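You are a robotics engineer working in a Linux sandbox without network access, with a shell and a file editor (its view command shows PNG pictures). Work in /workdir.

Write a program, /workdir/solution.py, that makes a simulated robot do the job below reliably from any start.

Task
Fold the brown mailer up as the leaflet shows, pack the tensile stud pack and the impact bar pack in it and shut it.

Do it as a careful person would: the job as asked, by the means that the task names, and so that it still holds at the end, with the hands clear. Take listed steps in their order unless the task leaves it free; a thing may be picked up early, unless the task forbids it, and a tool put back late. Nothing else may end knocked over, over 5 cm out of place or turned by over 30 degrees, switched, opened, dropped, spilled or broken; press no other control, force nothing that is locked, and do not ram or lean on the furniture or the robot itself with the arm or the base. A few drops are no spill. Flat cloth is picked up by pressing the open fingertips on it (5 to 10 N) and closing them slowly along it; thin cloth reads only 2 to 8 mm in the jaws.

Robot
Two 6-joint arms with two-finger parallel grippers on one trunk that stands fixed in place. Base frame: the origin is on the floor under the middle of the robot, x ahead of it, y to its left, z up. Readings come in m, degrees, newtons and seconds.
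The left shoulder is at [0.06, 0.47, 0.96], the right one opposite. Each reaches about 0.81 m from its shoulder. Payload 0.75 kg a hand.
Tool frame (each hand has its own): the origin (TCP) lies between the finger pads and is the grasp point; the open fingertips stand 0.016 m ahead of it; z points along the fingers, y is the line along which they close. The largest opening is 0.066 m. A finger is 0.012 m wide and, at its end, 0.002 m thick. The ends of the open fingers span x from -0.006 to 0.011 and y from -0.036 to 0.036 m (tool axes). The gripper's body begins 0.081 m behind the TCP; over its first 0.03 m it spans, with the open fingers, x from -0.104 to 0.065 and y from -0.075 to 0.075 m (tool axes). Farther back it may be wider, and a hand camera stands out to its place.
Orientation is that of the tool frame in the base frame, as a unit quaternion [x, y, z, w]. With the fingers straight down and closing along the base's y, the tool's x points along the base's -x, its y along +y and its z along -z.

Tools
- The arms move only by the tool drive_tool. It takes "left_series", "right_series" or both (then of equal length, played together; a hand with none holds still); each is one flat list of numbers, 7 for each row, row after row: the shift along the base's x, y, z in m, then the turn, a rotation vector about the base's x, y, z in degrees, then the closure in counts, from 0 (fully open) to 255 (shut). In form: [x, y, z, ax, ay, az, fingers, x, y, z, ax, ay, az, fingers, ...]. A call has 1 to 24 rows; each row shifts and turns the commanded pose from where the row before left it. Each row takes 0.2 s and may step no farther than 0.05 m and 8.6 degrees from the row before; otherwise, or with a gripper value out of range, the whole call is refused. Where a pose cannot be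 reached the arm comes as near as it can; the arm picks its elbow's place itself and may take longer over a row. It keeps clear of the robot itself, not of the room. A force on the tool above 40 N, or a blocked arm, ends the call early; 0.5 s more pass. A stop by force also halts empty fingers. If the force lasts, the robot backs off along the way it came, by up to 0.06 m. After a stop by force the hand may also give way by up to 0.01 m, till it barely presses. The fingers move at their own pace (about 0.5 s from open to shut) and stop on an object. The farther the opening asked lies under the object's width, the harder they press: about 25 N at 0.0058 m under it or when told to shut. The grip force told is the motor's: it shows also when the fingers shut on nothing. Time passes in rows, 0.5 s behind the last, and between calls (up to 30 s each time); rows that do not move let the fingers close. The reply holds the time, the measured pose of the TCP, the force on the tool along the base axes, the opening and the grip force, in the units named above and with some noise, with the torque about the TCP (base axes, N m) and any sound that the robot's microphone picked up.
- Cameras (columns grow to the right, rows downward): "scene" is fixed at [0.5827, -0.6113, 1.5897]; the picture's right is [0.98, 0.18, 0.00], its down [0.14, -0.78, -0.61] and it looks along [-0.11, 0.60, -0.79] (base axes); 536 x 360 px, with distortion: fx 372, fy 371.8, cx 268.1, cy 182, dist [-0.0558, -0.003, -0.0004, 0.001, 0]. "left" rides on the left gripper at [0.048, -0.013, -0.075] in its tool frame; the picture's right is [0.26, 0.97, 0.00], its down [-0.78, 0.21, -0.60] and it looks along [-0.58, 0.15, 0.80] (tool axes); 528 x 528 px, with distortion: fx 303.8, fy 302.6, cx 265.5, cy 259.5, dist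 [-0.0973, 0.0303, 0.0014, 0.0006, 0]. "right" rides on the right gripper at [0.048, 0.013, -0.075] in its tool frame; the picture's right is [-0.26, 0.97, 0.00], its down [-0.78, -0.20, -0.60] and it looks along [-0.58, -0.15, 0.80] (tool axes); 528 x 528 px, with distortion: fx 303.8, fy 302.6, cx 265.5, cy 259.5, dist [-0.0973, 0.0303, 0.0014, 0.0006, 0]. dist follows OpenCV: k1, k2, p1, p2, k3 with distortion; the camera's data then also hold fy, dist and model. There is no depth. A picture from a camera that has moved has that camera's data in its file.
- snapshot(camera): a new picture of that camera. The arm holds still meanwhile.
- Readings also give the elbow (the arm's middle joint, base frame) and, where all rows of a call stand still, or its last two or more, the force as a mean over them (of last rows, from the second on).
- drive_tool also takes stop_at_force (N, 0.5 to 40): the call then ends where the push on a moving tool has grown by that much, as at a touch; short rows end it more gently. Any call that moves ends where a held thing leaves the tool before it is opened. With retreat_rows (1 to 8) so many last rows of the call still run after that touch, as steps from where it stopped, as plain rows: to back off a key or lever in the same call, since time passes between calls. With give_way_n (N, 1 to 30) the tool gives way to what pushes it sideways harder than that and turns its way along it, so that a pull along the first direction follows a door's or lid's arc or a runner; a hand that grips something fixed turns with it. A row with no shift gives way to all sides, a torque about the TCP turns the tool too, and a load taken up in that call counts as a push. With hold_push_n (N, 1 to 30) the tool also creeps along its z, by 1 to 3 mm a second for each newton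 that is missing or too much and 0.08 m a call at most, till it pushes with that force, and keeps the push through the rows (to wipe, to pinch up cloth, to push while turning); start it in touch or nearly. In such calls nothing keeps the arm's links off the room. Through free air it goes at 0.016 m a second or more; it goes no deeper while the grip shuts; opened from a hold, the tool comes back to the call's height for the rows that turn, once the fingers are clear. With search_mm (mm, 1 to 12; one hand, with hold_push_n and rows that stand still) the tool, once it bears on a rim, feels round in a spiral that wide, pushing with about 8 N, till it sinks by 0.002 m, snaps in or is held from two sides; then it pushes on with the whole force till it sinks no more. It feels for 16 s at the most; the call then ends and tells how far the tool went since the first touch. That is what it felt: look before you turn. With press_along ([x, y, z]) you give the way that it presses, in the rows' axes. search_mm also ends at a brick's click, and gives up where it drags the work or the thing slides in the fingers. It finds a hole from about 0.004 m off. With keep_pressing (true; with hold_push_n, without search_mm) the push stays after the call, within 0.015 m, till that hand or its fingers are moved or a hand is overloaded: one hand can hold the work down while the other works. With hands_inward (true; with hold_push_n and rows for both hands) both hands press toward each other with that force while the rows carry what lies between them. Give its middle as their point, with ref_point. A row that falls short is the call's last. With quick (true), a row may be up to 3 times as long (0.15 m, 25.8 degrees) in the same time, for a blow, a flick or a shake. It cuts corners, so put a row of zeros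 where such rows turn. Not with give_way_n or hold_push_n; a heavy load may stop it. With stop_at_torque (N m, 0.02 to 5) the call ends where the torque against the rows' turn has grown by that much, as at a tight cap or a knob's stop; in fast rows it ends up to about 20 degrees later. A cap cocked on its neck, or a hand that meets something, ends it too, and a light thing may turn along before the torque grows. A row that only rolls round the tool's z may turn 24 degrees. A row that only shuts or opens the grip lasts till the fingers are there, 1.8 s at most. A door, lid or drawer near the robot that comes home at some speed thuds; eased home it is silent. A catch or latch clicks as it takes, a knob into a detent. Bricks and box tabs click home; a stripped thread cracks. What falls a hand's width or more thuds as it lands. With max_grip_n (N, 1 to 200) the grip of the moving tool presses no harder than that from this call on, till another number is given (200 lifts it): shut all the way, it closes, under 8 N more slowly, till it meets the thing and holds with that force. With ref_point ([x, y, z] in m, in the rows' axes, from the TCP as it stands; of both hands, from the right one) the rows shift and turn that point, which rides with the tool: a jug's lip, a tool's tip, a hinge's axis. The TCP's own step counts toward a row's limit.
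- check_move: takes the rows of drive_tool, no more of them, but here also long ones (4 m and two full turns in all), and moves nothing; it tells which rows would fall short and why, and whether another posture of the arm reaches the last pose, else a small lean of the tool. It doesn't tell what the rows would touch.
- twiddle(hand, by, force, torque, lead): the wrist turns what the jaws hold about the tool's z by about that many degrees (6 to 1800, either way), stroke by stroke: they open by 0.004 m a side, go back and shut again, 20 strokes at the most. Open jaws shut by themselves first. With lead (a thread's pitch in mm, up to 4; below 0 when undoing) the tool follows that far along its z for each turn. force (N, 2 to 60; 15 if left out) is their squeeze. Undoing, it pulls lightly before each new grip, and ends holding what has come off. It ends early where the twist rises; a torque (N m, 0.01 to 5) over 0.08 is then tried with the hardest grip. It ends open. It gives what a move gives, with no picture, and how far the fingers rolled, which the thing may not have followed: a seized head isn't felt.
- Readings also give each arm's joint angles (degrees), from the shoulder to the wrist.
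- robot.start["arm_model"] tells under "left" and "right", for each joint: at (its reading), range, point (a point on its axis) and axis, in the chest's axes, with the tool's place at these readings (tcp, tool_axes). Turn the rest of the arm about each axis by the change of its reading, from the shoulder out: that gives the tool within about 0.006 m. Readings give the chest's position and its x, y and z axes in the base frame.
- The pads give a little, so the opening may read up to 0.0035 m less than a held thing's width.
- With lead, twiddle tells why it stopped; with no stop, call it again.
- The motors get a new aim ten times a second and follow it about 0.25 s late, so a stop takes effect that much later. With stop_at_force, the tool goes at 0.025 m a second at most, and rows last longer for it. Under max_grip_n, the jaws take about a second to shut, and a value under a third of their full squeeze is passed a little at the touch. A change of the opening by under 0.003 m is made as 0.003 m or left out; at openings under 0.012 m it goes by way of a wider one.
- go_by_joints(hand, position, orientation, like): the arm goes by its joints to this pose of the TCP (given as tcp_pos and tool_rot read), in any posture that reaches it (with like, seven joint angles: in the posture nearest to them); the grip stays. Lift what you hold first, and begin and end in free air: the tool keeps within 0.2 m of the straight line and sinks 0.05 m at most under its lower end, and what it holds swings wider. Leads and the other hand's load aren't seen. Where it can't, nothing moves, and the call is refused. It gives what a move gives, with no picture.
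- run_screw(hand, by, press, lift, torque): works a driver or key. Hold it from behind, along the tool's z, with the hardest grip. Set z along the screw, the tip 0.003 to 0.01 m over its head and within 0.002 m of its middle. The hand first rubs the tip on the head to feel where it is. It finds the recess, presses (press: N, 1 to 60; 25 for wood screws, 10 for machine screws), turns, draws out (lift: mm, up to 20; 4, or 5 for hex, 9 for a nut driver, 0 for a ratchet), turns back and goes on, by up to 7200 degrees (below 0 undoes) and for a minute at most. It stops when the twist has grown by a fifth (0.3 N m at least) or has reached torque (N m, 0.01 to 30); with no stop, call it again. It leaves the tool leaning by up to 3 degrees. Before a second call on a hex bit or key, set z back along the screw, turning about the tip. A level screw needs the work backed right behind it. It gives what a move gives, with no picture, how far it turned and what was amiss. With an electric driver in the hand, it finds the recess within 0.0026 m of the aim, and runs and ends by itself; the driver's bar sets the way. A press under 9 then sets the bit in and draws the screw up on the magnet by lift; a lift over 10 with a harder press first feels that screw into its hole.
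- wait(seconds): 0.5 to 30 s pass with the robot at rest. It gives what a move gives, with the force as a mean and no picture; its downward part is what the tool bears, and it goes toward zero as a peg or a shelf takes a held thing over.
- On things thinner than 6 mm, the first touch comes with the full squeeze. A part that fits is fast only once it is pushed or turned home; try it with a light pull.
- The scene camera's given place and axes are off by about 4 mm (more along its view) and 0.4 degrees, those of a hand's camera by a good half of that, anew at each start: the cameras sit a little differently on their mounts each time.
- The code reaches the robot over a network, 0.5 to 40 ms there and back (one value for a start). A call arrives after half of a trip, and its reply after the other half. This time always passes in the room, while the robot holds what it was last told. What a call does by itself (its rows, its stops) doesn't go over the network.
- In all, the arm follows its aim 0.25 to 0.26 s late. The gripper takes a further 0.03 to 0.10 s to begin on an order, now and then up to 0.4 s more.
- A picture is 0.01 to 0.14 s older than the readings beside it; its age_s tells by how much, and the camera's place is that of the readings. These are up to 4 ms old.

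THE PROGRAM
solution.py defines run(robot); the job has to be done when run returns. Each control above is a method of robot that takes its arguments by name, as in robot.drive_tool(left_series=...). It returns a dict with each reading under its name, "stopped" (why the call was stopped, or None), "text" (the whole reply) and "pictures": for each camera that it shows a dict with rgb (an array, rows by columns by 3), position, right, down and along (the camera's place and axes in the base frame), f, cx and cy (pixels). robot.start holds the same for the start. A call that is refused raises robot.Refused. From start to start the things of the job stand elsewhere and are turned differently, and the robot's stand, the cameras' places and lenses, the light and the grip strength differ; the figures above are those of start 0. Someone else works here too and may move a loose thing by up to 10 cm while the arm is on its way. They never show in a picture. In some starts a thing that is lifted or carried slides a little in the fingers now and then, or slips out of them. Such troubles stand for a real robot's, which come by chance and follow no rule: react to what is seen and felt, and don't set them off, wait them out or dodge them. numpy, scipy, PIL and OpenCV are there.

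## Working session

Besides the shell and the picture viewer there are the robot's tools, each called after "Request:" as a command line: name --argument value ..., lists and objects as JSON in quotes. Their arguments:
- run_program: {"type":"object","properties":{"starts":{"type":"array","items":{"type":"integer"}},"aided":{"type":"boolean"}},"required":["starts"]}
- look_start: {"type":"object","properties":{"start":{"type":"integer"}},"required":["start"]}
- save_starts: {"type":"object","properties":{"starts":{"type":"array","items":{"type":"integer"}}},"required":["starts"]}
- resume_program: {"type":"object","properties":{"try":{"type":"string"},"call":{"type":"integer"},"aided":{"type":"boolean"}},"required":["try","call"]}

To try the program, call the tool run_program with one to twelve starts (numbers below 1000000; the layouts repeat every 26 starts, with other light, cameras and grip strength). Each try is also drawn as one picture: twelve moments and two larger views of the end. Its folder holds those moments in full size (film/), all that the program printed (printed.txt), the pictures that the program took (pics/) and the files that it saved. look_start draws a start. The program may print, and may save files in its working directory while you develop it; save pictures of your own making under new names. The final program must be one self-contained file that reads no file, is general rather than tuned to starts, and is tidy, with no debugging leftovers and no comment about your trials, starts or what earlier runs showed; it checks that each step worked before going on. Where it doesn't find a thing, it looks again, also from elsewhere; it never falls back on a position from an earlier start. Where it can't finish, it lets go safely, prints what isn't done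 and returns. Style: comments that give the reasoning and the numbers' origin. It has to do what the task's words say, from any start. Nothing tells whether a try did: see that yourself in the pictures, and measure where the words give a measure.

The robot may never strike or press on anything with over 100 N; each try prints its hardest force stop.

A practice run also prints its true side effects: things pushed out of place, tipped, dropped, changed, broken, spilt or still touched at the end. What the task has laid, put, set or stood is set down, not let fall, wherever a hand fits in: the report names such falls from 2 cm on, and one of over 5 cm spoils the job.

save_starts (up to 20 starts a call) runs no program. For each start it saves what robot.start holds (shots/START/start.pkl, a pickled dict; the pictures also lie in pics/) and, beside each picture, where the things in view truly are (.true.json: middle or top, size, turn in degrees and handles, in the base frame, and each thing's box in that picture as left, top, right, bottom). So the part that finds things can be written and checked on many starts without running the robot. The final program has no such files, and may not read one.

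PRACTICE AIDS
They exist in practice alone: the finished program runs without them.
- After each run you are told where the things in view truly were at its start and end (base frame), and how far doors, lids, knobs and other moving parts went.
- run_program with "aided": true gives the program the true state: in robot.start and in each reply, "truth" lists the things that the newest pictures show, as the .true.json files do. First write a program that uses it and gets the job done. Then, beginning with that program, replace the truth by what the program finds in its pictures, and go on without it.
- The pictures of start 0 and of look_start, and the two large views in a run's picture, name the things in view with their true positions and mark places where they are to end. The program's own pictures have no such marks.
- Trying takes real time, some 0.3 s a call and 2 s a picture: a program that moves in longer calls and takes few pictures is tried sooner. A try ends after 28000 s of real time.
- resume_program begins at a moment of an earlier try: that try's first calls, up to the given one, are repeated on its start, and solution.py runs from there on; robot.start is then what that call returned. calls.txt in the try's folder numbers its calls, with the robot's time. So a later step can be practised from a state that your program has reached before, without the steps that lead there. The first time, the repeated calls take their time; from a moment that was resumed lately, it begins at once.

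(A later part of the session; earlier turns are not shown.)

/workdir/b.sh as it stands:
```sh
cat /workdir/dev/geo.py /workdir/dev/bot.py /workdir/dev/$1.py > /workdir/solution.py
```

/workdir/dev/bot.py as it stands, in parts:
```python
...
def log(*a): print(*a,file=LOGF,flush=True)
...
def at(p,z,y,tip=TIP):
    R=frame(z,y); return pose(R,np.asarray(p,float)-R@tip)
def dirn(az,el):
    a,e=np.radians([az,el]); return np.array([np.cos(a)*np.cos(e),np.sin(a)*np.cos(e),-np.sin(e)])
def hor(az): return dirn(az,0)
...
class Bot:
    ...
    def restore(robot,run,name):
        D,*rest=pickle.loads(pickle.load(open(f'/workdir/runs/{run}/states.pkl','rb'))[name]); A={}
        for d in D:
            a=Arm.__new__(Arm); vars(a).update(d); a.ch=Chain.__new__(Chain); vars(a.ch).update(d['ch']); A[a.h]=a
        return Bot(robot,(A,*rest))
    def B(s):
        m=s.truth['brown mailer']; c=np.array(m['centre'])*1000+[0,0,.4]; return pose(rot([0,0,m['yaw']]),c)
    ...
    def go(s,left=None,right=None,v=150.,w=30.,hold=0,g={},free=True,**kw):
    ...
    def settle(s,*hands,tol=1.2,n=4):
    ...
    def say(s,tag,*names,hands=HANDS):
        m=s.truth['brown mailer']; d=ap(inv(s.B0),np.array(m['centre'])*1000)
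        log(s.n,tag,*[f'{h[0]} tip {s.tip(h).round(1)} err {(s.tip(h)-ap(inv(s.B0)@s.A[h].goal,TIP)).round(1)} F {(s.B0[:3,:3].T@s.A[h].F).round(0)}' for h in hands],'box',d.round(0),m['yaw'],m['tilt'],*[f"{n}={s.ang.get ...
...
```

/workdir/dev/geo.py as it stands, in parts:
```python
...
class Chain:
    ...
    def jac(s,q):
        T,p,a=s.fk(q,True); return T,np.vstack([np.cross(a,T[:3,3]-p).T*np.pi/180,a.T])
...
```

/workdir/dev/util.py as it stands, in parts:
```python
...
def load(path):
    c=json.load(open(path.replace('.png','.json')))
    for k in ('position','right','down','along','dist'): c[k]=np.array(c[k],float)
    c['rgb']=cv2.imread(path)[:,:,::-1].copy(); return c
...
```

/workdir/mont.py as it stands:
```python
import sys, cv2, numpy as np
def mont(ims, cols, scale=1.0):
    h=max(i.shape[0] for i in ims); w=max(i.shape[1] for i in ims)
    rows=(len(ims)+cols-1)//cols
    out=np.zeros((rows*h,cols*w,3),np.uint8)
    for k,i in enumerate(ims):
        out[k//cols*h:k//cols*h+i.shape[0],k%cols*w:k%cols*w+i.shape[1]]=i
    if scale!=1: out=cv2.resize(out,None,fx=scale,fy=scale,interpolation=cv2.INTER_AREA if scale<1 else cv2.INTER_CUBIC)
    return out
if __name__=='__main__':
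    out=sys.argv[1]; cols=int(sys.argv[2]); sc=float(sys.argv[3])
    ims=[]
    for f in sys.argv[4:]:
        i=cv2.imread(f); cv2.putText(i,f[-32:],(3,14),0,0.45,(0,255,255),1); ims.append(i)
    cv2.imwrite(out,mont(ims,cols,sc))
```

```bash
cd /workdir && cat dev/bot.py && cat dev/e4.py && cat dev/dry.py
```

```text
HANDS=('left','right'); JI=[0,1,3,4,5,6]
SHORT={'front wall':'front','back wall':'back','lid':'lid','tuck flap':'tuck'}
for s_,k_ in(('left','L'),('right','R')):
    SHORT.update({s_+' front ear':'fear'+k_,s_+' back ear':'bear'+k_,s_+' outer wall':'outer'+k_,s_+' wall top':'top'+k_,s_+' inner wall':'inner'+k_,s_+' lid wing':'wing'+k_})
TIP=np.array([4.5,0,16.]); DELTA=np.array([.2,.85,.55,.25,.15,.4])
SH={'left':np.array([60,470,960.]),'right':np.array([60,-470,960.])}
LOGF=open('log.txt','w')
def log(*a): print(*a,file=LOGF,flush=True)
def interp(A,B,u): return pose(rot(rv(B[:3,:3]@A[:3,:3].T)*u)@A[:3,:3],A[:3,3]+u*(B-A)[:3,3])
def at(p,z,y,tip=TIP):
    R=frame(z,y); return pose(R,np.asarray(p,float)-R@tip)
def dirn(az,el):
    a,e=np.radians([az,el]); return np.array([np.cos(a)*np.cos(e),np.sin(a)*np.cos(e),-np.sin(e)])
def hor(az): return dirn(az,0)
class Arm:
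    def __init__(s,h,st):
        s.h=h; s.ch=Chain(st['arm_model'][h]); s.off=np.zeros(6); s.bias=np.zeros(6); s.s=np.zeros(6); s.read(st)
        s.cmd=s.Tr.copy(); s.qd=s.q.copy(); s.qc=s.q.copy(); s.g=0; s.HE=inv(s.Tr)@Cam(st['pictures'][h]).T0; s.he=np.eye(4)
    def read(s,r):
        h=s.h; s.Tr=pose(Rot.from_quat(r[h+'_tool_rot']).as_matrix(),np.array(r[h+'_tcp_pos'])*1000)
        q=np.array(r[h+'_joint angles'])[JI]; A,J=s.ch.jac(q); W=np.array([10,10,10,15,15,15.])
        e=np.r_[(s.Tr-A)[:3,3],rv(s.Tr[:3,:3]@A[:3,:3].T)]*W; J=J*W[:,None]
        s.q=q+np.linalg.solve(J.T@J+900*np.eye(6),J.T@e); s.F=np.array(r[h+'_contact_force']); s.w=r[h+'_grip_width']*1000
    @property
    def T(s): return s.ch.fk(s.q+s.off)
    @property
    def goal(s): return s.ch.fk(s.qd+s.off)
    def row(s,T):
        q,e=s.ch.ik(T,s.qd+s.off); q=q-s.off
        if e>.5 or (q<s.ch.lim[:,0]+2).any() or (q>s.ch.lim[:,1]-2).any(): raise RuntimeError(f'{s.h} unreachable {T[:3,3]} {q} {e}')
        s.s=np.clip(s.s+(q-s.qd)/.08,-1,1); s.qd=q; return s.send()
    def send(s):
        s.qc=s.qd+s.bias+DELTA*s.s; C=s.ch.fk(s.qc); r=[*((C-s.cmd)[:3,3]/1000),*rv(C[:3,:3]@s.cmd[:3,:3].T),s.g]; s.cmd=C; return r
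class Bot:
    def __init__(s,robot,state=None):
        s.r=robot; s.truth={}; s.ang={}; s.shots=[]; s.hist=[]; s.n=0; s.states={}
        if state: s.A,s.n,s.truth,s.ang,s.B0=state
        else: s.A={h:Arm(h,robot.start) for h in HANDS}
        s.L,s.R=s.A['left'],s.A['right']; s.take(robot.start,0)
    def take(s,r,n=1):
        s.n+=n
        if 'left_tcp_pos' in r:
            for a in s.A.values(): a.read(r)
        s.fresh=[]
        for t in r.get('truth',[]):
            s.truth[t['name']]=t; k=SHORT.get(t['name'][13:])
            if k: s.ang[k]=t['now']; s.fresh.append(k)
        odd=[l for l in r['text'].split('\n') if not any(k in l for k in('time:','_tcp_pos','_tool_rot','_contact_force','_mean force','_ft_torque','_grip_','_joint angles','_elbow','joints allow','chest ','taken'))]
        if odd and n: log('  ODD',s.n,odd)
        return r
    def mark(s,name):
        s.states[name]=pickle.dumps(([dict(vars(a),ch=vars(a.ch)) for a in s.A.values()],s.n,s.truth,s.ang,s.B0)); pickle.dump(s.states,open('states.pkl','wb')); log('MARK',name,'call',s.n)
    @staticmethod
    def restore(robot,run,name):
        D,*rest=pickle.loads(pickle.load(open(f'/workdir/runs/{run}/states.pkl','rb'))[name]); A={}
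        for d in D:
            a=Arm.__new__(Arm); vars(a).update(d); a.ch=Chain.__new__(Chain); vars(a.ch).update(d['ch']); A[a.h]=a
        return Bot(robot,(A,*rest))
    def B(s):
        m=s.truth['brown mailer']; c=np.array(m['centre'])*1000+[0,0,.4]; return pose(rot([0,0,m['yaw']]),c)
    def snap(s,c):
        r=s.take(s.r.snapshot(camera=c)); cam=Cam(r['pictures'][c])
        if c in s.A: a=s.A[c]; cam.q=a.q.copy(); cam.T=a.T@a.he@a.HE
        return cam
    def drive(s,rows,**kw):
        n=len(next(iter(rows.values())))
        for i in range(0,n,24):
            r=s.take(s.r.drive_tool(**{h+'_series':[float(x) for row in rr[i:i+24] for x in row] for h,rr in rows.items()},**kw))
            if r['stopped']: log('STOP',s.n,r['stopped']); print('STOP',r['stopped']); break
        for h in rows: a=s.A[h]; s.hist.append((s.n,h,a.qc.copy(),a.qd.copy(),a.q.copy(),a.s.copy()))
        return r
    def go(s,left=None,right=None,v=150.,w=30.,hold=0,g={},free=True,**kw):
        P={h:(T if isinstance(T,list) else [T]) for h,T in(('left',left),('right',right)) if T is not None}
        m=max(len(p) for p in P.values()); P={h:p+[p[-1]]*(m-len(p)) for h,p in P.items()}; rows={h:[] for h in P}
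        for h in P: s.A[h].g=g.get(h,s.A[h].g)
        for k in range(m):
            S={h:s.A[h].goal for h in P}
            n=max(1,*[int(np.ceil(max(np.linalg.norm((P[h][k]-S[h])[:3,3])/v,np.linalg.norm(rv(P[h][k][:3,:3]@S[h][:3,:3].T))/w)*5-1e-6)) for h in P])
            for h in P: rows[h]+=[s.A[h].row(interp(S[h],P[h][k],(i+1)/n)) for i in range(n)]
        for h in P: rows[h]+=[[0]*6+[s.A[h].g]]*hold
        r=s.drive(rows,**kw)
        if free:
            for h in P: a=s.A[h]; a.bias+=np.clip(.5*(a.qd-a.q)*(abs(a.s)>.99),-.4,.4)
        return r
    def settle(s,*hands,tol=1.2,n=4):
        for _ in range(n):
            rows={}
            for h in hands:
                a=s.A[h]
                if np.linalg.norm(ap(a.T,TIP)-ap(a.goal,TIP))<tol: continue
                e=a.qd-a.q; big=abs(e)>[.05,.07,.08,.2,.2,.4]; same=np.sign(e)==np.sign(a.s)
                a.bias+=np.where(big&same,e*.8,0); a.s=np.where(big,np.sign(e),a.s); rows[h]=[a.send(),[0]*6+[a.g]]
            if not rows: break
            s.drive(rows)
    def grip(s,h,g,n=3,**kw):
        s.A[h].g=g; return s.drive({h:[[0]*6+[g]]*n},**kw)
    def tip(s,h,tip=TIP): return ap(inv(s.B0)@s.A[h].T,tip)
    def say(s,tag,*names,hands=HANDS):
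        m=s.truth['brown mailer']; d=ap(inv(s.B0),np.array(m['centre'])*1000)
        log(s.n,tag,*[f'{h[0]} tip {s.tip(h).round(1)} err {(s.tip(h)-ap(inv(s.B0)@s.A[h].goal,TIP)).round(1)} F {(s.B0[:3,:3].T@s.A[h].F).round(0)}' for h in hands],'box',d.round(0),m['yaw'],m['tilt'],*[f"{n}={s.ang.get(n)}{'' if n in s.fresh else '?'}" for n in names])
    def calibrate(s,h,views):
        a=s.A[h]; B=s.B0; D=[]
        for T in views:
            s.go(**{h:T},hold=3); c=s.snap(h); n,e,(P,ng,tg,ee,_)=fit_flat(c,B); k=abs(ee)<1.2
            log('cal',h,n,round(e,2),a.q.round(0))
            if n>60 and e<.45: D.append((c,P[k],ng[k],tg[k]))
            def res(x):
                o=[]
                for c,P,n,t in D:
                    c.T=a.ch.fk(c.q+x[:6])@pose(rot(x[9:12]),x[6:9])@a.HE; o.append(np.einsum('ij,ij->i',c.px(P)-t,n))
                return np.r_[np.concatenate(o)/3,x[:6]/[1,1,1,3,3,3],x[6:9]/1.5,x[9:12]/.2]
            if D:
                r=least_squares(res,np.zeros(12)); a.off=r.x[:6]; a.he=pose(rot(r.x[9:]),r.x[6:9]); log('  ',r.x,'rms',(3*r.fun[:-12].std()).round(2))
def calib_views(b,h):
    B=b.B0; out=[]
    for pb,tilt,lean,roll in ([((20,10,200),0,0,0),((40,0,130),-10,20,40),((20,-30,130),15,-20,-30),((-20,40,110),25,5,-70)] if h=='left' else [((0,-30,200),10,0,0),((0,-70,130),30,20,50),((30,-60,130),30,-20,-50),((0,-30,130),35,5,80)]):
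        p=ap(B,pb); d=unit((p-SH[h])*[1,1,0]); side=np.cross(EZ,d)
        for t in range(tilt,70,5):
            T=pose(rot(-side*t+d*lean)@frame(-EZ,side)@rot([0,0,roll]),p); q,e=b.A[h].ch.ik(T,[50,30,70,0,60,0])
            if e<.1 and q[2]>40: break
        out.append(T)
    return out
PARK={'left':pose(DOWN,[330,300,1020]),'right':pose(DOWN,[330,-300,1020])}
def begin(robot):
    b=Bot(robot); b.B0=b.B(); b.go(**PARK)
    for h in HANDS: b.calibrate(h,calib_views(b,h)); b.go(**{h:PARK[h]})
    b.snap('scene'); b.mark('cal'); return b
def run(robot):
    b=begin(robot); B=b.B0
    Lp=lambda z:B@at([-20,10,z],dirn(-60,70),hor(30))
    b.go(left=Lp(60),g={'left':255}); b.go(left=Lp(10),v=60); b.settle('left'); b.say('above',hands=['left'])
    for z in (4,0,-5,-10,-15): b.go(left=Lp(z),v=30,free=False); b.say('press',hands=['left'])
    Rp=lambda y,z:B@at([40,y,z],dirn(90,65),-dirn(90,-25))
    b.go(right=Rp(-130,80),g={'right':255}); b.go(right=Rp(-128,10),v=60); b.settle('right'); b.say('above',hands=['right'])
    for z in (4,0,-3): b.go(right=Rp(-128,z),v=30,free=False); b.say('down',hands=['right'])
    b.snap('right'); b.snap('scene'); b.mark('ready')
    for y in (-124,-121,-118,-115): b.go(right=Rp(y,-1),v=30,free=False); b.say('push','front',hands=['right'])
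    for a in (5,10,20,30,45):
        r=54; b.go(right=Rp(-61.5-r*np.cos(np.radians(a)),r*np.sin(np.radians(a))),v=30,free=False); b.say(f'arc{a}','front',hands=['right'])
    b.snap('right'); b.snap('scene'); b.say('seen','front')
    b.go(right=Rp(-140,50),v=30); b.say('left go','front'); b.snap('scene'); b.say('seen','front')
# kinematic dry run of solution.py: python3 dev/dry.py START
import sys,pickle,json,os,runpy,numpy as np
from scipy.spatial.transform import Rotation as Rot
st=pickle.load(open(f'/workdir/shots/{sys.argv[1]}/start.pkl','rb')); T={}
for c in('scene','left','right'):
    for t in json.load(open(f'/workdir/shots/{sys.argv[1]}/pics/000_{c}.true.json'))['things']: T[t['name']]=t
st['truth']=list(T.values()); os.makedirs('/tmp/dry',exist_ok=True); os.chdir('/tmp/dry')
import importlib.util
spec=importlib.util.spec_from_file_location('sol','/workdir/solution.py'); G=importlib.util.module_from_spec(spec); spec.loader.exec_module(G)
def calibrate(s,h,views):
    for T in views: s.go(**{h:T})
G.Bot.calibrate=calibrate; G.Arm.read0=G.Arm.read
def read(s,r):
    if hasattr(s,'qd'): s.q=s.qd.copy(); rng.setdefault(s.h,[]).append(s.q)
    else: s.read0(r)
G.Arm.read=read; rng={}
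class Robot:
    start=st
    def drive_tool(s,**kw):
        for k,v in kw.items():
            if k.endswith('series'):
                v=np.array(v).reshape(-1,7); assert np.linalg.norm(v[:,:3],axis=1).max()<=.05 and np.linalg.norm(v[:,3:6],axis=1).max()<=8.6,v
        return st
    def snapshot(s,camera): return st
G.run(Robot())
for h,q in rng.items(): print(h,'min',np.min(q,0).round(),'max',np.max(q,0).round())
```

View /workdir/start0/pics/000_scene.png

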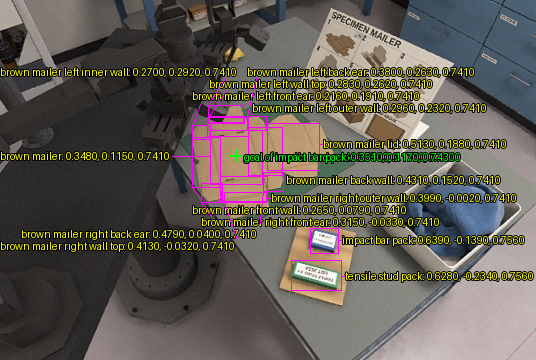

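```bash
cd /workdir && ls view runs/009_start4 runs/009_start4/* runs/008_start4 && cat runs/008_start4/log.txt | tail -40; cat runs/009_start4/log.txt; cat dev/e5.py
```

```text
runs/009_start4/calls.txt
runs/009_start4/film.png
runs/009_start4/log.txt
runs/009_start4/printed.txt
runs/009_start4/solution.py

runs/008_start4:
calls.txt
film
film.png
log.txt
pics
printed.txt
solution.py

runs/009_start4:
calls.txt
film
film.png
log.txt
pics
printed.txt
solution.py

runs/009_start4/film:
00_41s.png
01_41s.png
02_41s.png
03_41s.png
04_41s.png
05_51s.png
06_51s.png
07_56s.png
08_56s.png
09_56s.png
10_59s.png
11_59s.png

runs/009_start4/pics:
029_scene.json
029_scene.png

view:
a.png
b.png
27 above l tip [-19.7  10.4  10.4] err [0.3 0.4 0.4] F [1. 1. 2.] box [1. 0. 1.] -53.0 0
28  r tip [  44.4 -134.8   76.5] err [ 4.4 -4.8 -3.5] F [ 4. -8.  2.] box [1. 0. 1.] -53.0 0
29  r tip [  43.1 -132.8    6.3] err [ 3.1 -4.8 -3.7] F [ 3. -6.  5.] box [1. 0. 1.] -53.0 0
23  r tip [  43.4 -134.9   76.2] err [ 3.4 -4.9 -3.8] F [ 3. -6.  3.] box [ 0.  0. -0.] -53.0 0
{'stopped': None, 'text': "right hand would fall short: row 9, 10, 11, 12, 13, 14, 15, 16 (row 9: the arm would meet the robot's body; short by 0.008 m and 0.0 degrees; no clear posture reaches the last pose from here; it does with the tool turned by [-20.0, 23.0, 1.0] degrees about the base axes)", 'right hand would fall short': "row 9, 10, 11, 12, 13, 14, 15, 16 (row 9: the arm would meet the robot's body; short by 0.008 m and 0.0 degrees; no clear posture reaches the last pose from here; it does with the tool turned by [-20.0, 23.0, 1.0] degrees about the base axes)", 'pictures': {}}
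{'stopped': None, 'text': "right hand would fall short: row 10, 11, 12, 13, 14, 15, 16 (row 10: the arm would meet the robot's body; short by 0.009 m and 0.0 degrees; no clear posture reaches the last pose from here)", 'right hand would fall short': "row 10, 11, 12, 13, 14, 15, 16 (row 10: the arm would meet the robot's body; short by 0.009 m and 0.0 degrees; no clear posture reaches the last pose from here)", 'pictures': {}}
{'stopped': None, 'text': 'every row is in reach', 'every row is in reach': '', 'pictures': {}}
24  r tip [  41.2 -131.8    6.9] err [ 1.2 -3.8 -3.1] F [ 2. -4.  5.] box [ 0.  0. -0.] -53.0 0
25  r tip [  41.2 -124.8   11. ] err [1.2 3.2 1. ] F [ 2. -4.  4.] box [ 0.  0. -0.] -53.0 0
[ 0.02 -0.   -1.25 -0.31  0.33  0.89] [ 1.  1. -1. -1.  1.  1.] [ 0.31 -0.02  0.1   1.27  0.37 -1.4 ] [ 65.94  29.32 115.76 -45.9   14.47 -21.7 ]
26  r tip [  42.4 -127.7    9.2] err [ 2.4  0.3 -0.8] F [-1.  3.  0.] box [ 0.  0. -0.] -53.0 0
[ 0.27 -0.   -1.25 -0.31  0.62  0.89] [ 1.  1.  1.  1.  1. -1.] [ 0.29 -0.04 -0.25  0.89  0.32 -1.08] [ 65.96  29.34 116.11 -45.52  14.52 -22.01]
27  r tip [  39.5 -126.6   10.9] err [-0.5  1.4  0.9] F [ 3. -2.  3.] box [ 0.  0. -0.] -53.0 0
[ 0.51 -0.   -1.25  0.4   0.88  0.02] [ 1.  1. -1.  1.  1. -1.] [-0.07 -0.03  0.22  0.47 -0.16 -0.49] [ 66.31  29.33 115.64 -45.1   15.   -22.6 ]
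28  r tip [  40.7 -129.4    8.9] err [ 0.7 -1.4 -1.1] F [-2.  0.  0.] box [ 0.  0. -0.] -53.0 0
[ 0.51 -0.   -1.25  0.78  0.88 -0.37] [-1.  1.  1.  1.  1. -1.] [-0.09 -0.05 -0.22  0.68 -0.07 -0.7 ] [ 66.34  29.35 116.08 -45.3   14.91 -22.39]
29 down r tip [  40.  -130.1    3.8] err [-0.  -2.1 -0.2] F [ 2. -4.  4.] box [ 0.  0. -0.] -53.0 0
30 down r tip [  40.5 -128.5   -0.1] err [ 0.5 -0.5 -0.1] F [ 3. -5.  6.] box [ 0.  0. -0.] -53.0 0
31 down r tip [  40.2 -127.4   -0.3] err [0.2 0.6 2.7] F [  5. -12.  12.] box [ 0.  0. -0.] -53.0 0
def run(robot):
    b=Bot.restore(robot,'007_start4','cal'); B=b.B0
    Lp=lambda z:B@at([-20,10,z],dirn(-60,70),hor(30))
    b.go(left=Lp(60),g={'left':255})
    Rp=lambda y,z:B@at([40,y,z],dirn(90,65),-dirn(90,-25))
    b.go(right=Rp(-130,80),g={'right':255}); b.say('',hands=['right'])
    for d in ([0,0,-.01],[-.01,0,0],[0,.01,0]):
        r=robot.check_move(right_series=(d+[0,0,0,255])*16); log({k:v for k,v in r.items() if k not in('truth',)})
    b.go(right=Rp(-128,10),v=60); b.say('',hands=['right'])
    for k in range(4): b.settle('right',n=1); b.say('',hands=['right']); log(b.R.bias,b.R.s,b.R.qd-b.R.q,b.R.q)
    for z in (4,0,-3): b.go(right=Rp(-128,z),v=30,free=False); b.say('down',hands=['right'])
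```

```bash
cd /workdir && python3 mont.py view/a.png 3 1 shots/{1,2,3,4,5,6,7,8,9}/pics/000_scene.png && python3 - <<'E'
import json
for s in range(26):
    T={}
    for c in('scene','left','right'):
        for t in json.load(open(f'/workdir/shots/{s}/pics/000_{c}.true.json'))['things']: T[t['name']]=t
    m=T['brown mailer']
    if s==0:
        for k,v in T.items(): print(k,{a:b for a,b in v.items() if a not in('box','name')})
    print(s,m['centre'],m['yaw'],[ (T[k]['centre'][:2],T[k]['yaw']) for k in('tensile stud pack','impact bar pack') if k in T])
E
```

```text
brown mailer {'centre': [0.348, 0.115, 0.741], 'size': [0.196, 0.123, 0.003], 'yaw': -66.0, 'tilt': 0, 'foot_top_z': [0.74, 0.743]}
tensile stud pack {'centre': [0.628, -0.234, 0.756], 'size': [0.11, 0.042, 0.017], 'yaw': 173.0, 'tilt': 0, 'foot_top_z': [0.748, 0.765]}
brown mailer inside {'top': [0.351, 0.117, 0.743], 'size': [0.152, 0.096], 'yaw': -66.0}
impact bar pack {'centre': [0.639, -0.139, 0.756], 'size': [0.062, 0.048, 0.017], 'yaw': 173.0, 'tilt': 0, 'foot_top_z': [0.748, 0.765]}
brown mailer front wall {'centre': [0.265, 0.079, 0.741], 'moves': 'turns', 'axis': [-0.4, 0.91, 0.0], 'pivot': [0.291, 0.09, 0.741], 'now': 0.0, 'shut_open': [90.0, 0.0]}
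brown mailer left outer wall {'centre': [0.296, 0.232, 0.741], 'moves': 'turns', 'axis': [0.91, 0.4, 0.0], 'pivot': [0.308, 0.205, 0.741], 'now': 0.0, 'shut_open': [90.0, 0.0]}
brown mailer back wall {'centre': [0.431, 0.152, 0.741], 'moves': 'turns', 'axis': [0.4, -0.91, 0.0], 'pivot': [0.404, 0.14, 0.741], 'now': -0.0, 'shut_open': [90.0, 0.0]}
brown mailer left front ear {'centre': [0.216, 0.191, 0.741], 'handles': [[0.211, 0.213, 0.741]], 'moves': 'turns', 'axis': [0.91, 0.4, 0.0], 'pivot': [0.225, 0.165, 0.741], 'now': -0.0, 'shut_open': [90.0, 0.0]}
brown mailer left wall top {'centre': [0.283, 0.262, 0.741], 'moves': 'turns', 'axis': [0.91, 0.4, 0.0], 'pivot': [0.284, 0.259, 0.741], 'now': 0.0, 'shut_open': [90.0, 0.0]}
brown mailer left back ear {'centre': [0.38, 0.263, 0.741], 'handles': [[0.368, 0.282, 0.741]], 'moves': 'turns', 'axis': [0.91, 0.4, 0.0], 'pivot': [0.393, 0.239, 0.741], 'now': 0.0, 'shut_open': [90.0, 0.0]}
brown mailer right outer wall {'centre': [0.399, -0.002, 0.741], 'moves': 'turns', 'axis': [-0.91, -0.4, 0.0], 'pivot': [0.387, 0.025, 0.741], 'now': 0.0, 'shut_open': [90.0, 0.0]}
brown mailer left inner wall {'centre': [0.27, 0.292, 0.741], 'handles': [[0.261, 0.311, 0.741]], 'moves': 'turns', 'axis': [0.91, 0.4, 0.0], 'pivot': [0.281, 0.265, 0.741], 'now': 0.0, 'shut_open': [90.0, 0.0]}
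brown mailer right front ear {'centre': [0.315, -0.033, 0.741], 'handles': [[0.328, -0.051, 0.741]], 'moves': 'turns', 'axis': [-0.91, -0.4, 0.0], 'pivot': [0.302, -0.009, 0.741], 'now': -0.0, 'shut_open': [90.0, 0.0]}
brown mailer right back ear {'centre': [0.479, 0.04, 0.741], 'handles': [[0.485, 0.018, 0.741]], 'moves': 'turns', 'axis': [-0.91, -0.4, 0.0], 'pivot': [0.47, 0.066, 0.741], 'now': 0.0, 'shut_open': [90.0, 0.0]}
brown mailer lid {'centre': [0.513, 0.188, 0.741], 'moves': 'turns', 'axis': [0.4, -0.91, 0.0], 'pivot': [0.458, 0.164, 0.741], 'now': -0.0, 'shut_open': [90.0, 0.0]}
brown mailer right wall top {'centre': [0.413, -0.032, 0.741], 'moves': 'turns', 'axis': [-0.91, -0.4, 0.0], 'pivot': [0.411, -0.029, 0.741], 'now': 0.0, 'shut_open': [90.0, 0.0]}
0 [0.348, 0.115, 0.741] -66.0 [([0.628, -0.234], 173.0), ([0.639, -0.139], 173.0)]
1 [0.301, 0.149, 0.741] -55.0 [([0.538, -0.149], 150.0), ([0.586, -0.066], 150.0)]
2 [0.339, 0.1, 0.741] -67.0 [([0.54, -0.181], 138.0), ([0.604, -0.11], 138.0)]
3 [0.346, 0.182, 0.741] -46.0 [([0.524, -0.091], 135.0), ([0.591, -0.023], 135.0)]
4 [0.371, 0.027, 0.741] -53.0 [([0.647, -0.148], -17.0), ([0.62, -0.24], -17.0)]
5 [0.304, 0.164, 0.741] -47.0 [([0.616, -0.078], -97.0), ([0.521, -0.067], -97.0)]
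6 [0.348, 0.091, 0.741] -61.0 [([0.665, -0.106], -123.0), ([0.584, -0.054], -123.0)]
7 [0.298, 0.138, 0.741] -23.0 [([0.596, -0.137], -166.0), ([0.573, -0.044], -166.0)]
8 [0.317, 0.075, 0.741] -27.0 [([0.583, -0.206], 89.0), ([0.679, -0.208], 89.0)]
9 [0.37, 0.032, 0.741] -33.0 [([0.682, -0.182], -24.0), ([0.644, -0.27], -24.0)]
10 [0.34, 0.02, 0.741] -8.0 [([0.594, -0.153], 65.0), ([0.681, -0.193], 65.0)]
11 [0.355, 0.146, 0.741] -78.0 [([0.649, -0.082], -69.0), ([0.559, -0.116], -69.0)]
12 [0.276, 0.062, 0.741] -38.0 [([0.641, -0.17], -107.0), ([0.549, -0.141], -107.0)]
13 [0.283, 0.095, 0.741] -68.0 [([0.502, -0.128], 26.0), ([0.544, -0.214], 26.0)]
14 [0.352, 0.089, 0.741] -40.0 [([0.612, -0.082], 30.0), ([0.661, -0.165], 30.0)]
15 [0.338, 0.052, 0.741] -27.0 [([0.546, -0.194], 70.0), ([0.636, -0.227], 70.0)]
16 [0.27, 0.146, 0.741] -34.0 [([0.482, -0.089], 135.0), ([0.55, -0.02], 135.0)]
17 [0.334, 0.153, 0.741] -71.0 [([0.645, -0.115], -127.0), ([0.569, -0.056], -128.0)]
18 [0.246, 0.156, 0.741] -45.0 [([0.561, -0.071], -127.0), ([0.484, -0.013], -127.0)]
19 [0.299, 0.062, 0.741] -43.0 [([0.626, -0.254], -167.0), ([0.604, -0.16], -167.0)]
20 [0.328, 0.115, 0.741] -16.0 [([0.526, -0.177], 137.0), ([0.591, -0.106], 137.0)]
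21 [0.369, 0.101, 0.741] -62.0 [([0.674, -0.163], -142.0), ([0.615, -0.087], -142.0)]
22 [0.355, 0.045, 0.741] -29.0 [([0.683, -0.151], -78.0), ([0.589, -0.17], -78.0)]
23 [0.328, 0.038, 0.741] -22.0 [([0.58, -0.146], 63.0), ([0.666, -0.189], 63.0)]
24 [0.301, 0.231, 0.741] -28.0 [([0.555, 0.028], -26.0), ([0.512, -0.058], -26.0)]
25 [0.38, 0.102, 0.741] -56.0 [([0.572, -0.138], 135.0), ([0.64, -0.07], 135.0)]
```

View /workdir/view/a.png

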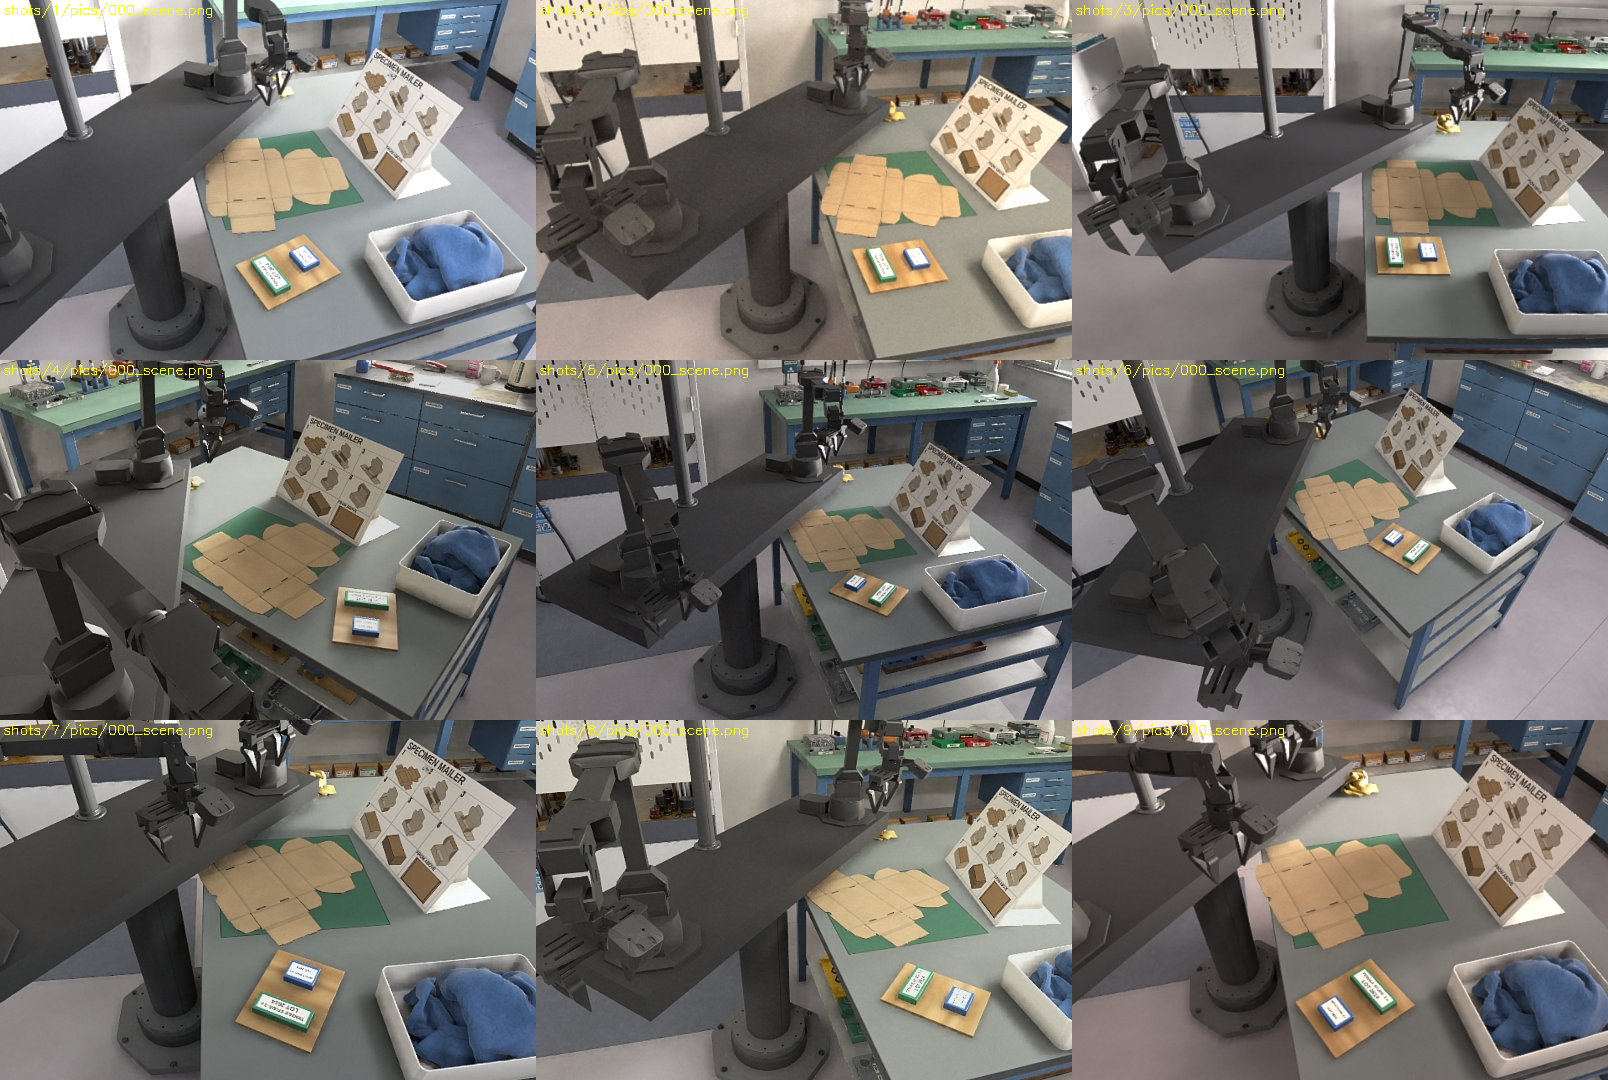

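```bash
cd /workdir && cat dev/id1.py dev/id2.py dev/e3.py dev/lib0.py; ls runs/005_start4 runs/006_start4; tail -30 runs/007_start4/log.txt
```

```text
import sys; sys.path.insert(0,'/workdir/dev')
from geo import *
am,log=pickle.load(open('runs/005_start4/log.pkl','rb'))
pan=[]
for h in('left','right'):
    ch=Chain(am[h]); E=[];Dq=[];Tau=[];G=[];H=[];Q=[];prev=None
    for q,qq,r,hold in log:
        T=pose(Rot.from_quat(r[h+'_tool_rot']).as_matrix(),np.array(r[h+'_tcp_pos'])*1000)
        qr=np.array(r[h+'_joint angles'])[[0,1,3,4,5,6]]; q2,_=ch.ik(T,qr); J=ch.jac(q2)[1]
        tau=J[:3].T@np.array(r[h+'_contact_force'])*57.3/1000+J[3:].T@np.array(r[h+'_ft_torque'])
        E.append(qq[h]-q2); Dq.append(q2-(prev if prev is not None else q2)); prev=q2; Tau.append(tau); G.append(ch.grav(q2)); H.append(hold); Q.append(q2-qr)
    E,Dq,Tau,G,H,Q=map(np.array,(E,Dq,Tau,G,H,Q))
    print(h,'ik-read',Q.mean(0),Q.std(0),'grav',G.mean(0),G.std(0)); print(' drift in extra hold',abs(Dq[H==9]).mean(0))
    for j in range(6):
        A=np.c_[E[:,j],G[:,j],np.ones(len(E))]; x=np.linalg.lstsq(A,Tau[:,j],rcond=None)[0]
        mv=abs(Dq[:,j])>.3; A2=np.c_[np.sign(Dq[mv,j]),G[mv,j]-G[:,j].mean(),np.ones(mv.sum())]; y=np.linalg.lstsq(A2,E[mv,j],rcond=None)[0]
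        print(' j',j,'tau=kp*e+..',(x*[57.3,1,1]).round(2),'res %.2f'%(A@x-Tau[:,j]).std(),' e=sign,grav,1',y.round(3),'res %.3f'%(A2@y-E[mv,j]).std())
        im=np.full((300,300,3),255,np.uint8); cv2.line(im,(150,0),(150,300),(200,200,200)); cv2.line(im,(0,150),(300,150),(200,200,200))
        for d,e,hh in zip(Dq[:,j],E[:,j],H): cv2.circle(im,(int(150+np.clip(d,-3,3)*45),int(150-e*100)),2,{0:(0,0,255),2:(255,0,0),9:(0,160,0)}[hh],-1)
        pan.append(im)
cv2.imwrite('view/a.png',np.vstack([np.hstack(pan[:6]),np.hstack(pan[6:])]))
import sys; sys.path.insert(0,'/workdir/dev')
from geo import *
am,log=pickle.load(open('runs/005_start4/log.pkl','rb'))
h='left'; ch=Chain(am[h]); prev=None
for k,(q,qq,r,hold) in enumerate(log[:34]):
    T=pose(Rot.from_quat(r[h+'_tool_rot']).as_matrix(),np.array(r[h+'_tcp_pos'])*1000)
    qr=np.array(r[h+'_joint angles'])[[0,1,3,4,5,6]]; q2,_=ch.ik(T,qr); J=ch.jac(q2)[1]
    tau=J[:3].T@np.array(r[h+'_contact_force'])*57.3/1000+J[3:].T@np.array(r[h+'_ft_torque'])
    print(k,hold,'dcmd',(qq[h]-q[h]).round(1),'e',(qq[h]-q2).round(2),'tau',tau.round(1))
def run(robot):
    b=Bot(robot); rng=np.random.default_rng(2); log=[]
    ch={h:Chain(robot.start['arm_model'][h]) for h in HANDS}
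    q={'left':np.array([40.,25,75,10,60,10]),'right':np.array([35.,25,75,-10,50,10])}
    b.go(**{h:ch[h].fk(q[h]) for h in HANDS},hold=2)
    q0={h:q[h].copy() for h in HANDS}
    for k in range(70):
        sc=[8,3,1,1][k%4]; hold=[0,0,2][k%3]
        qq={h:q[h]+(rng.normal(size=6)*sc*[.5,.5,.7,1.5,1,2]-(q[h]-q0[h])*sc/12) for h in HANDS}
        b.go(**{h:ch[h].fk(qq[h]) for h in HANDS},hold=hold,v=25)
        log.append((q,qq,dict(b.last,pictures=None),hold)); q=qq
        if k%5==0:
            b.go(**{h:ch[h].fk(qq[h]) for h in HANDS},hold=3); log.append((q,qq,dict(b.last,pictures=None),9))
    pickle.dump((robot.start['arm_model'],log),open('log.pkl','wb'))
import numpy as np, cv2, pickle, json
from scipy.spatial.transform import Rotation as Rot
np.set_printoptions(precision=4, suppress=True, linewidth=200)
def unit(v):
    v=np.asarray(v,float); return v/np.linalg.norm(v)
def frame(z,y):
    z=unit(z); y=np.asarray(y,float); y=unit(y-z*(y@z)); return np.column_stack([np.cross(y,z),y,z])
def rv(R): return np.degrees(Rot.from_matrix(R).as_rotvec())
def rot(v): return Rot.from_rotvec(np.radians(v)).as_matrix()
DOWN=frame([0,0,-1],[0,1,0])
class Bot:
    def __init__(s,robot):
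        s.r=robot; s.last=robot.start; s.log=[]; s.truth={}
        s.cmd={h:[s.p(h),s.R(h)] for h in('left','right')}
        s.g={h:0 if s.last[h+'_grip_width']>0.06 else 255 for h in('left','right')}
        s.take(robot.start)
    def p(s,h): return np.array(s.last[h+'_tcp_pos'],float)
    def R(s,h): return Rot.from_quat(s.last[h+'_tool_rot']).as_matrix()
    def F(s,h): return np.array(s.last[h+'_contact_force'],float)
    def take(s,r):
        s.last={**s.last,**r}
        for t in r.get('truth',[]) if isinstance(r.get('truth',[]),list) else r['truth'].get('things',[]): s.truth[t['name']]=t
        return r
    def snap(s,c):
        r=s.take(s.r.snapshot(camera=c)); return r['pictures'][c]
    def go(s,left=None,right=None,v=0.04,w=8.0,hold=0,**kw):
        T={'left':left,'right':right}; T={h:t for h,t in T.items() if t is not None}
        n=1
        for h,t in T.items():
            n=max(n,int(np.ceil(np.linalg.norm(t[0]-s.cmd[h][0])/v)),int(np.ceil(np.linalg.norm(rv(t[1]@s.cmd[h][1].T))/w)))
        rows={}
        for h,t in T.items():
            if len(t)>2: s.g[h]=t[2]
            row=list((t[0]-s.cmd[h][0])/n)+list(rv(t[1]@s.cmd[h][1].T)/n)+[s.g[h]]
            rows[h]=[row]*n+[[0]*6+[s.g[h]]]*hold
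            s.cmd[h]=[np.array(t[0],float),t[1]]
        for i in range(0,n+hold,24):
            r=s.take(s.r.drive_tool(**{h+'_series':[float(x) for row in rr[i:i+24] for x in row] for h,rr in rows.items()},**kw))
            if r['stopped']: print('STOP',r['stopped']); break
        return r
    def show(s,h,tag=''):
        print(tag,h,'cmd',s.cmd[h][0],'err mm',(s.p(h)-s.cmd[h][0])*1000,'deg',rv(s.R(h)@s.cmd[h][1].T).round(1),'F',s.F(h),'w',s.last[h+'_grip_width'],'q',s.last[h+'_joint angles'])
runs/005_start4:
calls.txt
film
film.png
log.pkl
pics
printed.txt
solution.py

runs/006_start4:
calls.txt
film
film.png
log.txt
pics
printed.txt
solution.py
cal right 95 0.4 [ 53.  25. 100.  39.  33.  12.]
   [-1.24 -0.19 -0.26  2.15  2.63  0.1  -0.42 -0.3  -0.29 -0.    0.06  0.  ] rms 0.52
cal right 111 0.3 [ 67.  25. 101. -46.  31.  -9.]
   [-1.29 -0.24 -0.09  2.    2.44  0.06  0.37  0.5  -0.11 -0.2  -0.01  0.  ] rms 0.7
cal right 92 0.28 [58. 28. 94. 10. 23. 70.]
   [-1.28  0.07 -0.37  2.07  2.26  0.02  1.87  0.73 -1.38 -0.03  0.15  0.  ] rms 0.74
MARK cal call 21
27 above l tip [-19.4  10.3  10.1] err [0.6 0.3 0.1] F [ 2. -1.  3.] box [1. 0. 1.] -53.0 0
28 press l tip [-18.1  10.3   4.8] err [1.9 0.3 0.8] F [-0. -0.  3.] box [1. 0. 1.] -53.0 0
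29 press l tip [-18.5  10.4   3.1] err [1.5 0.4 3.1] F [-12.  -2.   8.] box [ 1.  0. -0.] -53.0 0
30 press l tip [-15.1  10.4   3. ] err [4.9 0.4 8. ] F [-12.  -0.  14.] box [ 5. -0. -0.] -53.0 0
31 press l tip [-11.2  10.7   2.9] err [ 8.8  0.7 12.9] F [-13.  -1.  15.] box [ 9. -0. -0.] -53.0 0
32 press l tip [-10.   10.5   2.9] err [10.   0.5 17.9] F [-13.   1.  20.] box [10. -0. -0.] -53.0 0
38 above r tip [  44.3 -134.3   20.3] err [ 4.3 -6.3 10.3] F [ 2. -0.  4.] box [11.  0. -0.] -52.0 0
39 down r tip [  44.3 -134.4   20.2] err [ 4.3 -6.4 16.2] F [ 1. -0.  3.] box [11.  0. -0.] -52.0 0
40 down r tip [  44.3 -134.4   20.1] err [ 4.3 -6.4 20.1] F [ 1. -1.  3.] box [11.  0. -0.] -52.0 0
41 down r tip [  44.4 -134.5   20. ] err [ 4.4 -6.5 23. ] F [ 1. -1.  3.] box [11.  0. -0.] -52.0 0
MARK ready call 43
44 push r tip [  48.4 -133.7   19.6] err [ 8.4 -9.7 20.6] F [ 4. -7.  3.] box [11.  0. -0.] -52.0 0 front=0.0
45 push r tip [  49.3 -130.1   19.8] err [ 9.3 -9.1 20.8] F [ 3. -7.  5.] box [11.  0. -0.] -52.0 0 front=0.0
46 push r tip [  48.5 -126.4   19.1] err [ 8.5 -8.4 20.1] F [ 3. -7.  3.] box [11.  0. -0.] -52.0 0 front=0.0
47 push r tip [  49.3 -123.9   19.2] err [ 9.3 -8.9 20.2] F [ 3. -7.  2.] box [11.  0. -0.] -52.0 0 front=0.0
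48 arc5 r tip [  50.  -122.9   27.7] err [10.  -7.6 23. ] F [-2.  3. -7.] box [11.  0. -0.] -52.0 0 front=0.0
49 arc10 r tip [  49.1 -120.8   33.2] err [ 9.1 -6.1 23.8] F [-0. -1. -5.] box [11.  0. -0.] -52.0 0 front=0.0
50 arc20 r tip [  48.3 -113.6   44.5] err [ 8.3 -1.4 26. ] F [-1. -1. -6.] box [11.  0. -0.] -52.0 0 front=0.0
51 arc30 r tip [  49.6 -108.    53.4] err [ 9.6  0.2 26.4] F [ 0. -0. -6.] box [12.  1. -0.] -52.0 0 front=0.0
52 arc45 r tip [ 51.3 -97.5  64.5] err [11.3  2.2 26.3] F [ 1. -0. -7.] box [13.  0. -0.] -52.0 0 front=0.0
54 seen l tip [-7.5 10.8  2.8] err [12.5  0.8 17.8] F [-7. -0. 17.] r tip [ 51.3 -97.5  64.5] err [11.3  2.2 26.3] F [ 1. -0. -7.] box [13.  0. -0.] -52.0 0 front=0.0
55 left go l tip [-7.5 10.8  2.8] err [12.5  0.8 17.8] F [-8. -0. 18.] r tip [  47.9 -136.7   81.5] err [ 7.9  3.3 31.5] F [-3.  8. -5.] box [13.  0. -0.] -52.0 0 front=0.0
56 seen l tip [-7.5 10.8  2.8] err [12.5  0.8 17.8] F [-8. -0. 18.] r tip [  47.9 -136.7   81.5] err [ 7.9  3.3 31.5] F [-3.  8. -5.] box [13.  0. -0.] -52.0 0 front=0.0
```

```bash
cd /workdir && python3 dev/id1.py
```

```text
left ik-read [-0.    0.01 -0.01 -0.02  0.01  0.01] [0.04 0.05 0.07 0.07 0.08 0.07] grav [ 0.    6.91  3.5  -0.1   0.25  0.02] [0.   0.18 0.17 0.14 0.12 0.02]
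 drift in extra hold [0.03 0.04 0.09 0.13 0.08 0.08]
 j 0 tau=kp*e+.. [-19.4   0.    0.2] res 0.46  e=sign,grav,1 [0.16 0.   0.53] res 0.151
 j 1 tau=kp*e+.. [-63.39  -0.02   0.35] res 1.14  e=sign,grav,1 [ 0.78 -0.33 -0.26] res 0.267
 j 2 tau=kp*e+.. [-129.48    0.78   -4.26] res 1.55  e=sign,grav,1 [ 0.33  0.28 -0.74] res 0.456
 j 3 tau=kp*e+.. [-11.29  -0.1   -0.25] res 0.21  e=sign,grav,1 [ 0.07 -0.85 -1.17] res 0.308
 j 4 tau=kp*e+.. [13.96  0.72 -0.21] res 1.35  e=sign,grav,1 [ 0.09  0.25 -0.06] res 0.474
 j 5 tau=kp*e+.. [-12.42  -1.64   0.22] res 0.09  e=sign,grav,1 [ 0.3  -8.03  0.81] res 0.298
right ik-read [-0.   -0.01 -0.01  0.01  0.01 -0.  ] [0.04 0.05 0.08 0.08 0.08 0.09] grav [ 0.    7.02  3.67  0.1   0.42 -0.02] [0.   0.24 0.17 0.1  0.09 0.02]
 drift in extra hold [0.03 0.05 0.12 0.12 0.12 0.04]
 j 0 tau=kp*e+.. [-58.08   0.    -0.12] res 0.52  e=sign,grav,1 [ 0.2   0.   -0.02] res 0.136
 j 1 tau=kp*e+.. [-61.21   0.53  -3.15] res 1.14  e=sign,grav,1 [ 0.72  0.15 -0.3 ] res 0.291
 j 2 tau=kp*e+.. [-186.28    2.94  -12.97] res 1.52  e=sign,grav,1 [ 0.41  0.67 -0.81] res 0.358
 j 3 tau=kp*e+.. [-8.13  0.74  0.09] res 0.19  e=sign,grav,1 [ 0.23 -1.62  0.93] res 0.304
 j 4 tau=kp*e+.. [5.97 0.76 0.12] res 1.47  e=sign,grav,1 [ 0.14 -2.38 -0.08] res 0.343
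 j 5 tau=kp*e+.. [-9.23 -2.83 -0.14] res 0.09  e=sign,grav,1 [  0.35 -10.19  -0.6 ] res 0.275
```

```bash
cd /workdir && cat > dev/e6.py <<'E'
def run(robot):
    b=Bot.restore(robot,'007_start4','cal'); B=b.B0; D=[]
    # stiffness test on the bare table, both hands
    for h,pb,d,y in(('left',[-190,150],dirn(-10,75),hor(80)),('right',[200,-110],dirn(90,75),hor(180))):
        a=b.A[h]; P=lambda x,y_,z:B@at([pb[0]+x,pb[1]+y_,z],d,y)
        b.go(**{h:P(0,0,60)},g={h:255}); b.go(**{h:P(0,0,5)},v=60); b.settle(h)
        for x,y_,z in [(0,0,-1),(0,0,-6),(0,0,-12),(0,0,-18),(0,0,-24),(8,0,-24),(16,0,-24),(0,0,-24),(-8,0,-24),(-16,0,-24),(0,0,-24),(0,10,-24),(0,20,-24),(0,30,-24),(0,0,-24),(0,-10,-24),(0,-20,-24),(0,-30,-24),(0,0,-24),(0,0,-12),(0,0,-6),(0,0,0),(0,0,6)]:
            r=b.go(**{h:P(x,y_,z)},v=40,free=False,hold=3); b.say(f'{x} {y_} {z}',hands=[h])
            J=a.ch.jac(a.q)[1]; F=np.array(r.get(h+'_mean force',r[h+'_contact_force']))
            tau=J[:3].T@F*57.3/1000+J[3:].T@np.array(r[h+'_ft_torque']); D.append((h,a.qc-a.q,tau,a.s.copy(),a.q.copy()))
        b.go(**{h:P(0,0,100)})
    log(r['text']); pickle.dump(D,open('D.pkl','wb'))
E
sh b.sh e6
```

```text
(no output)
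```

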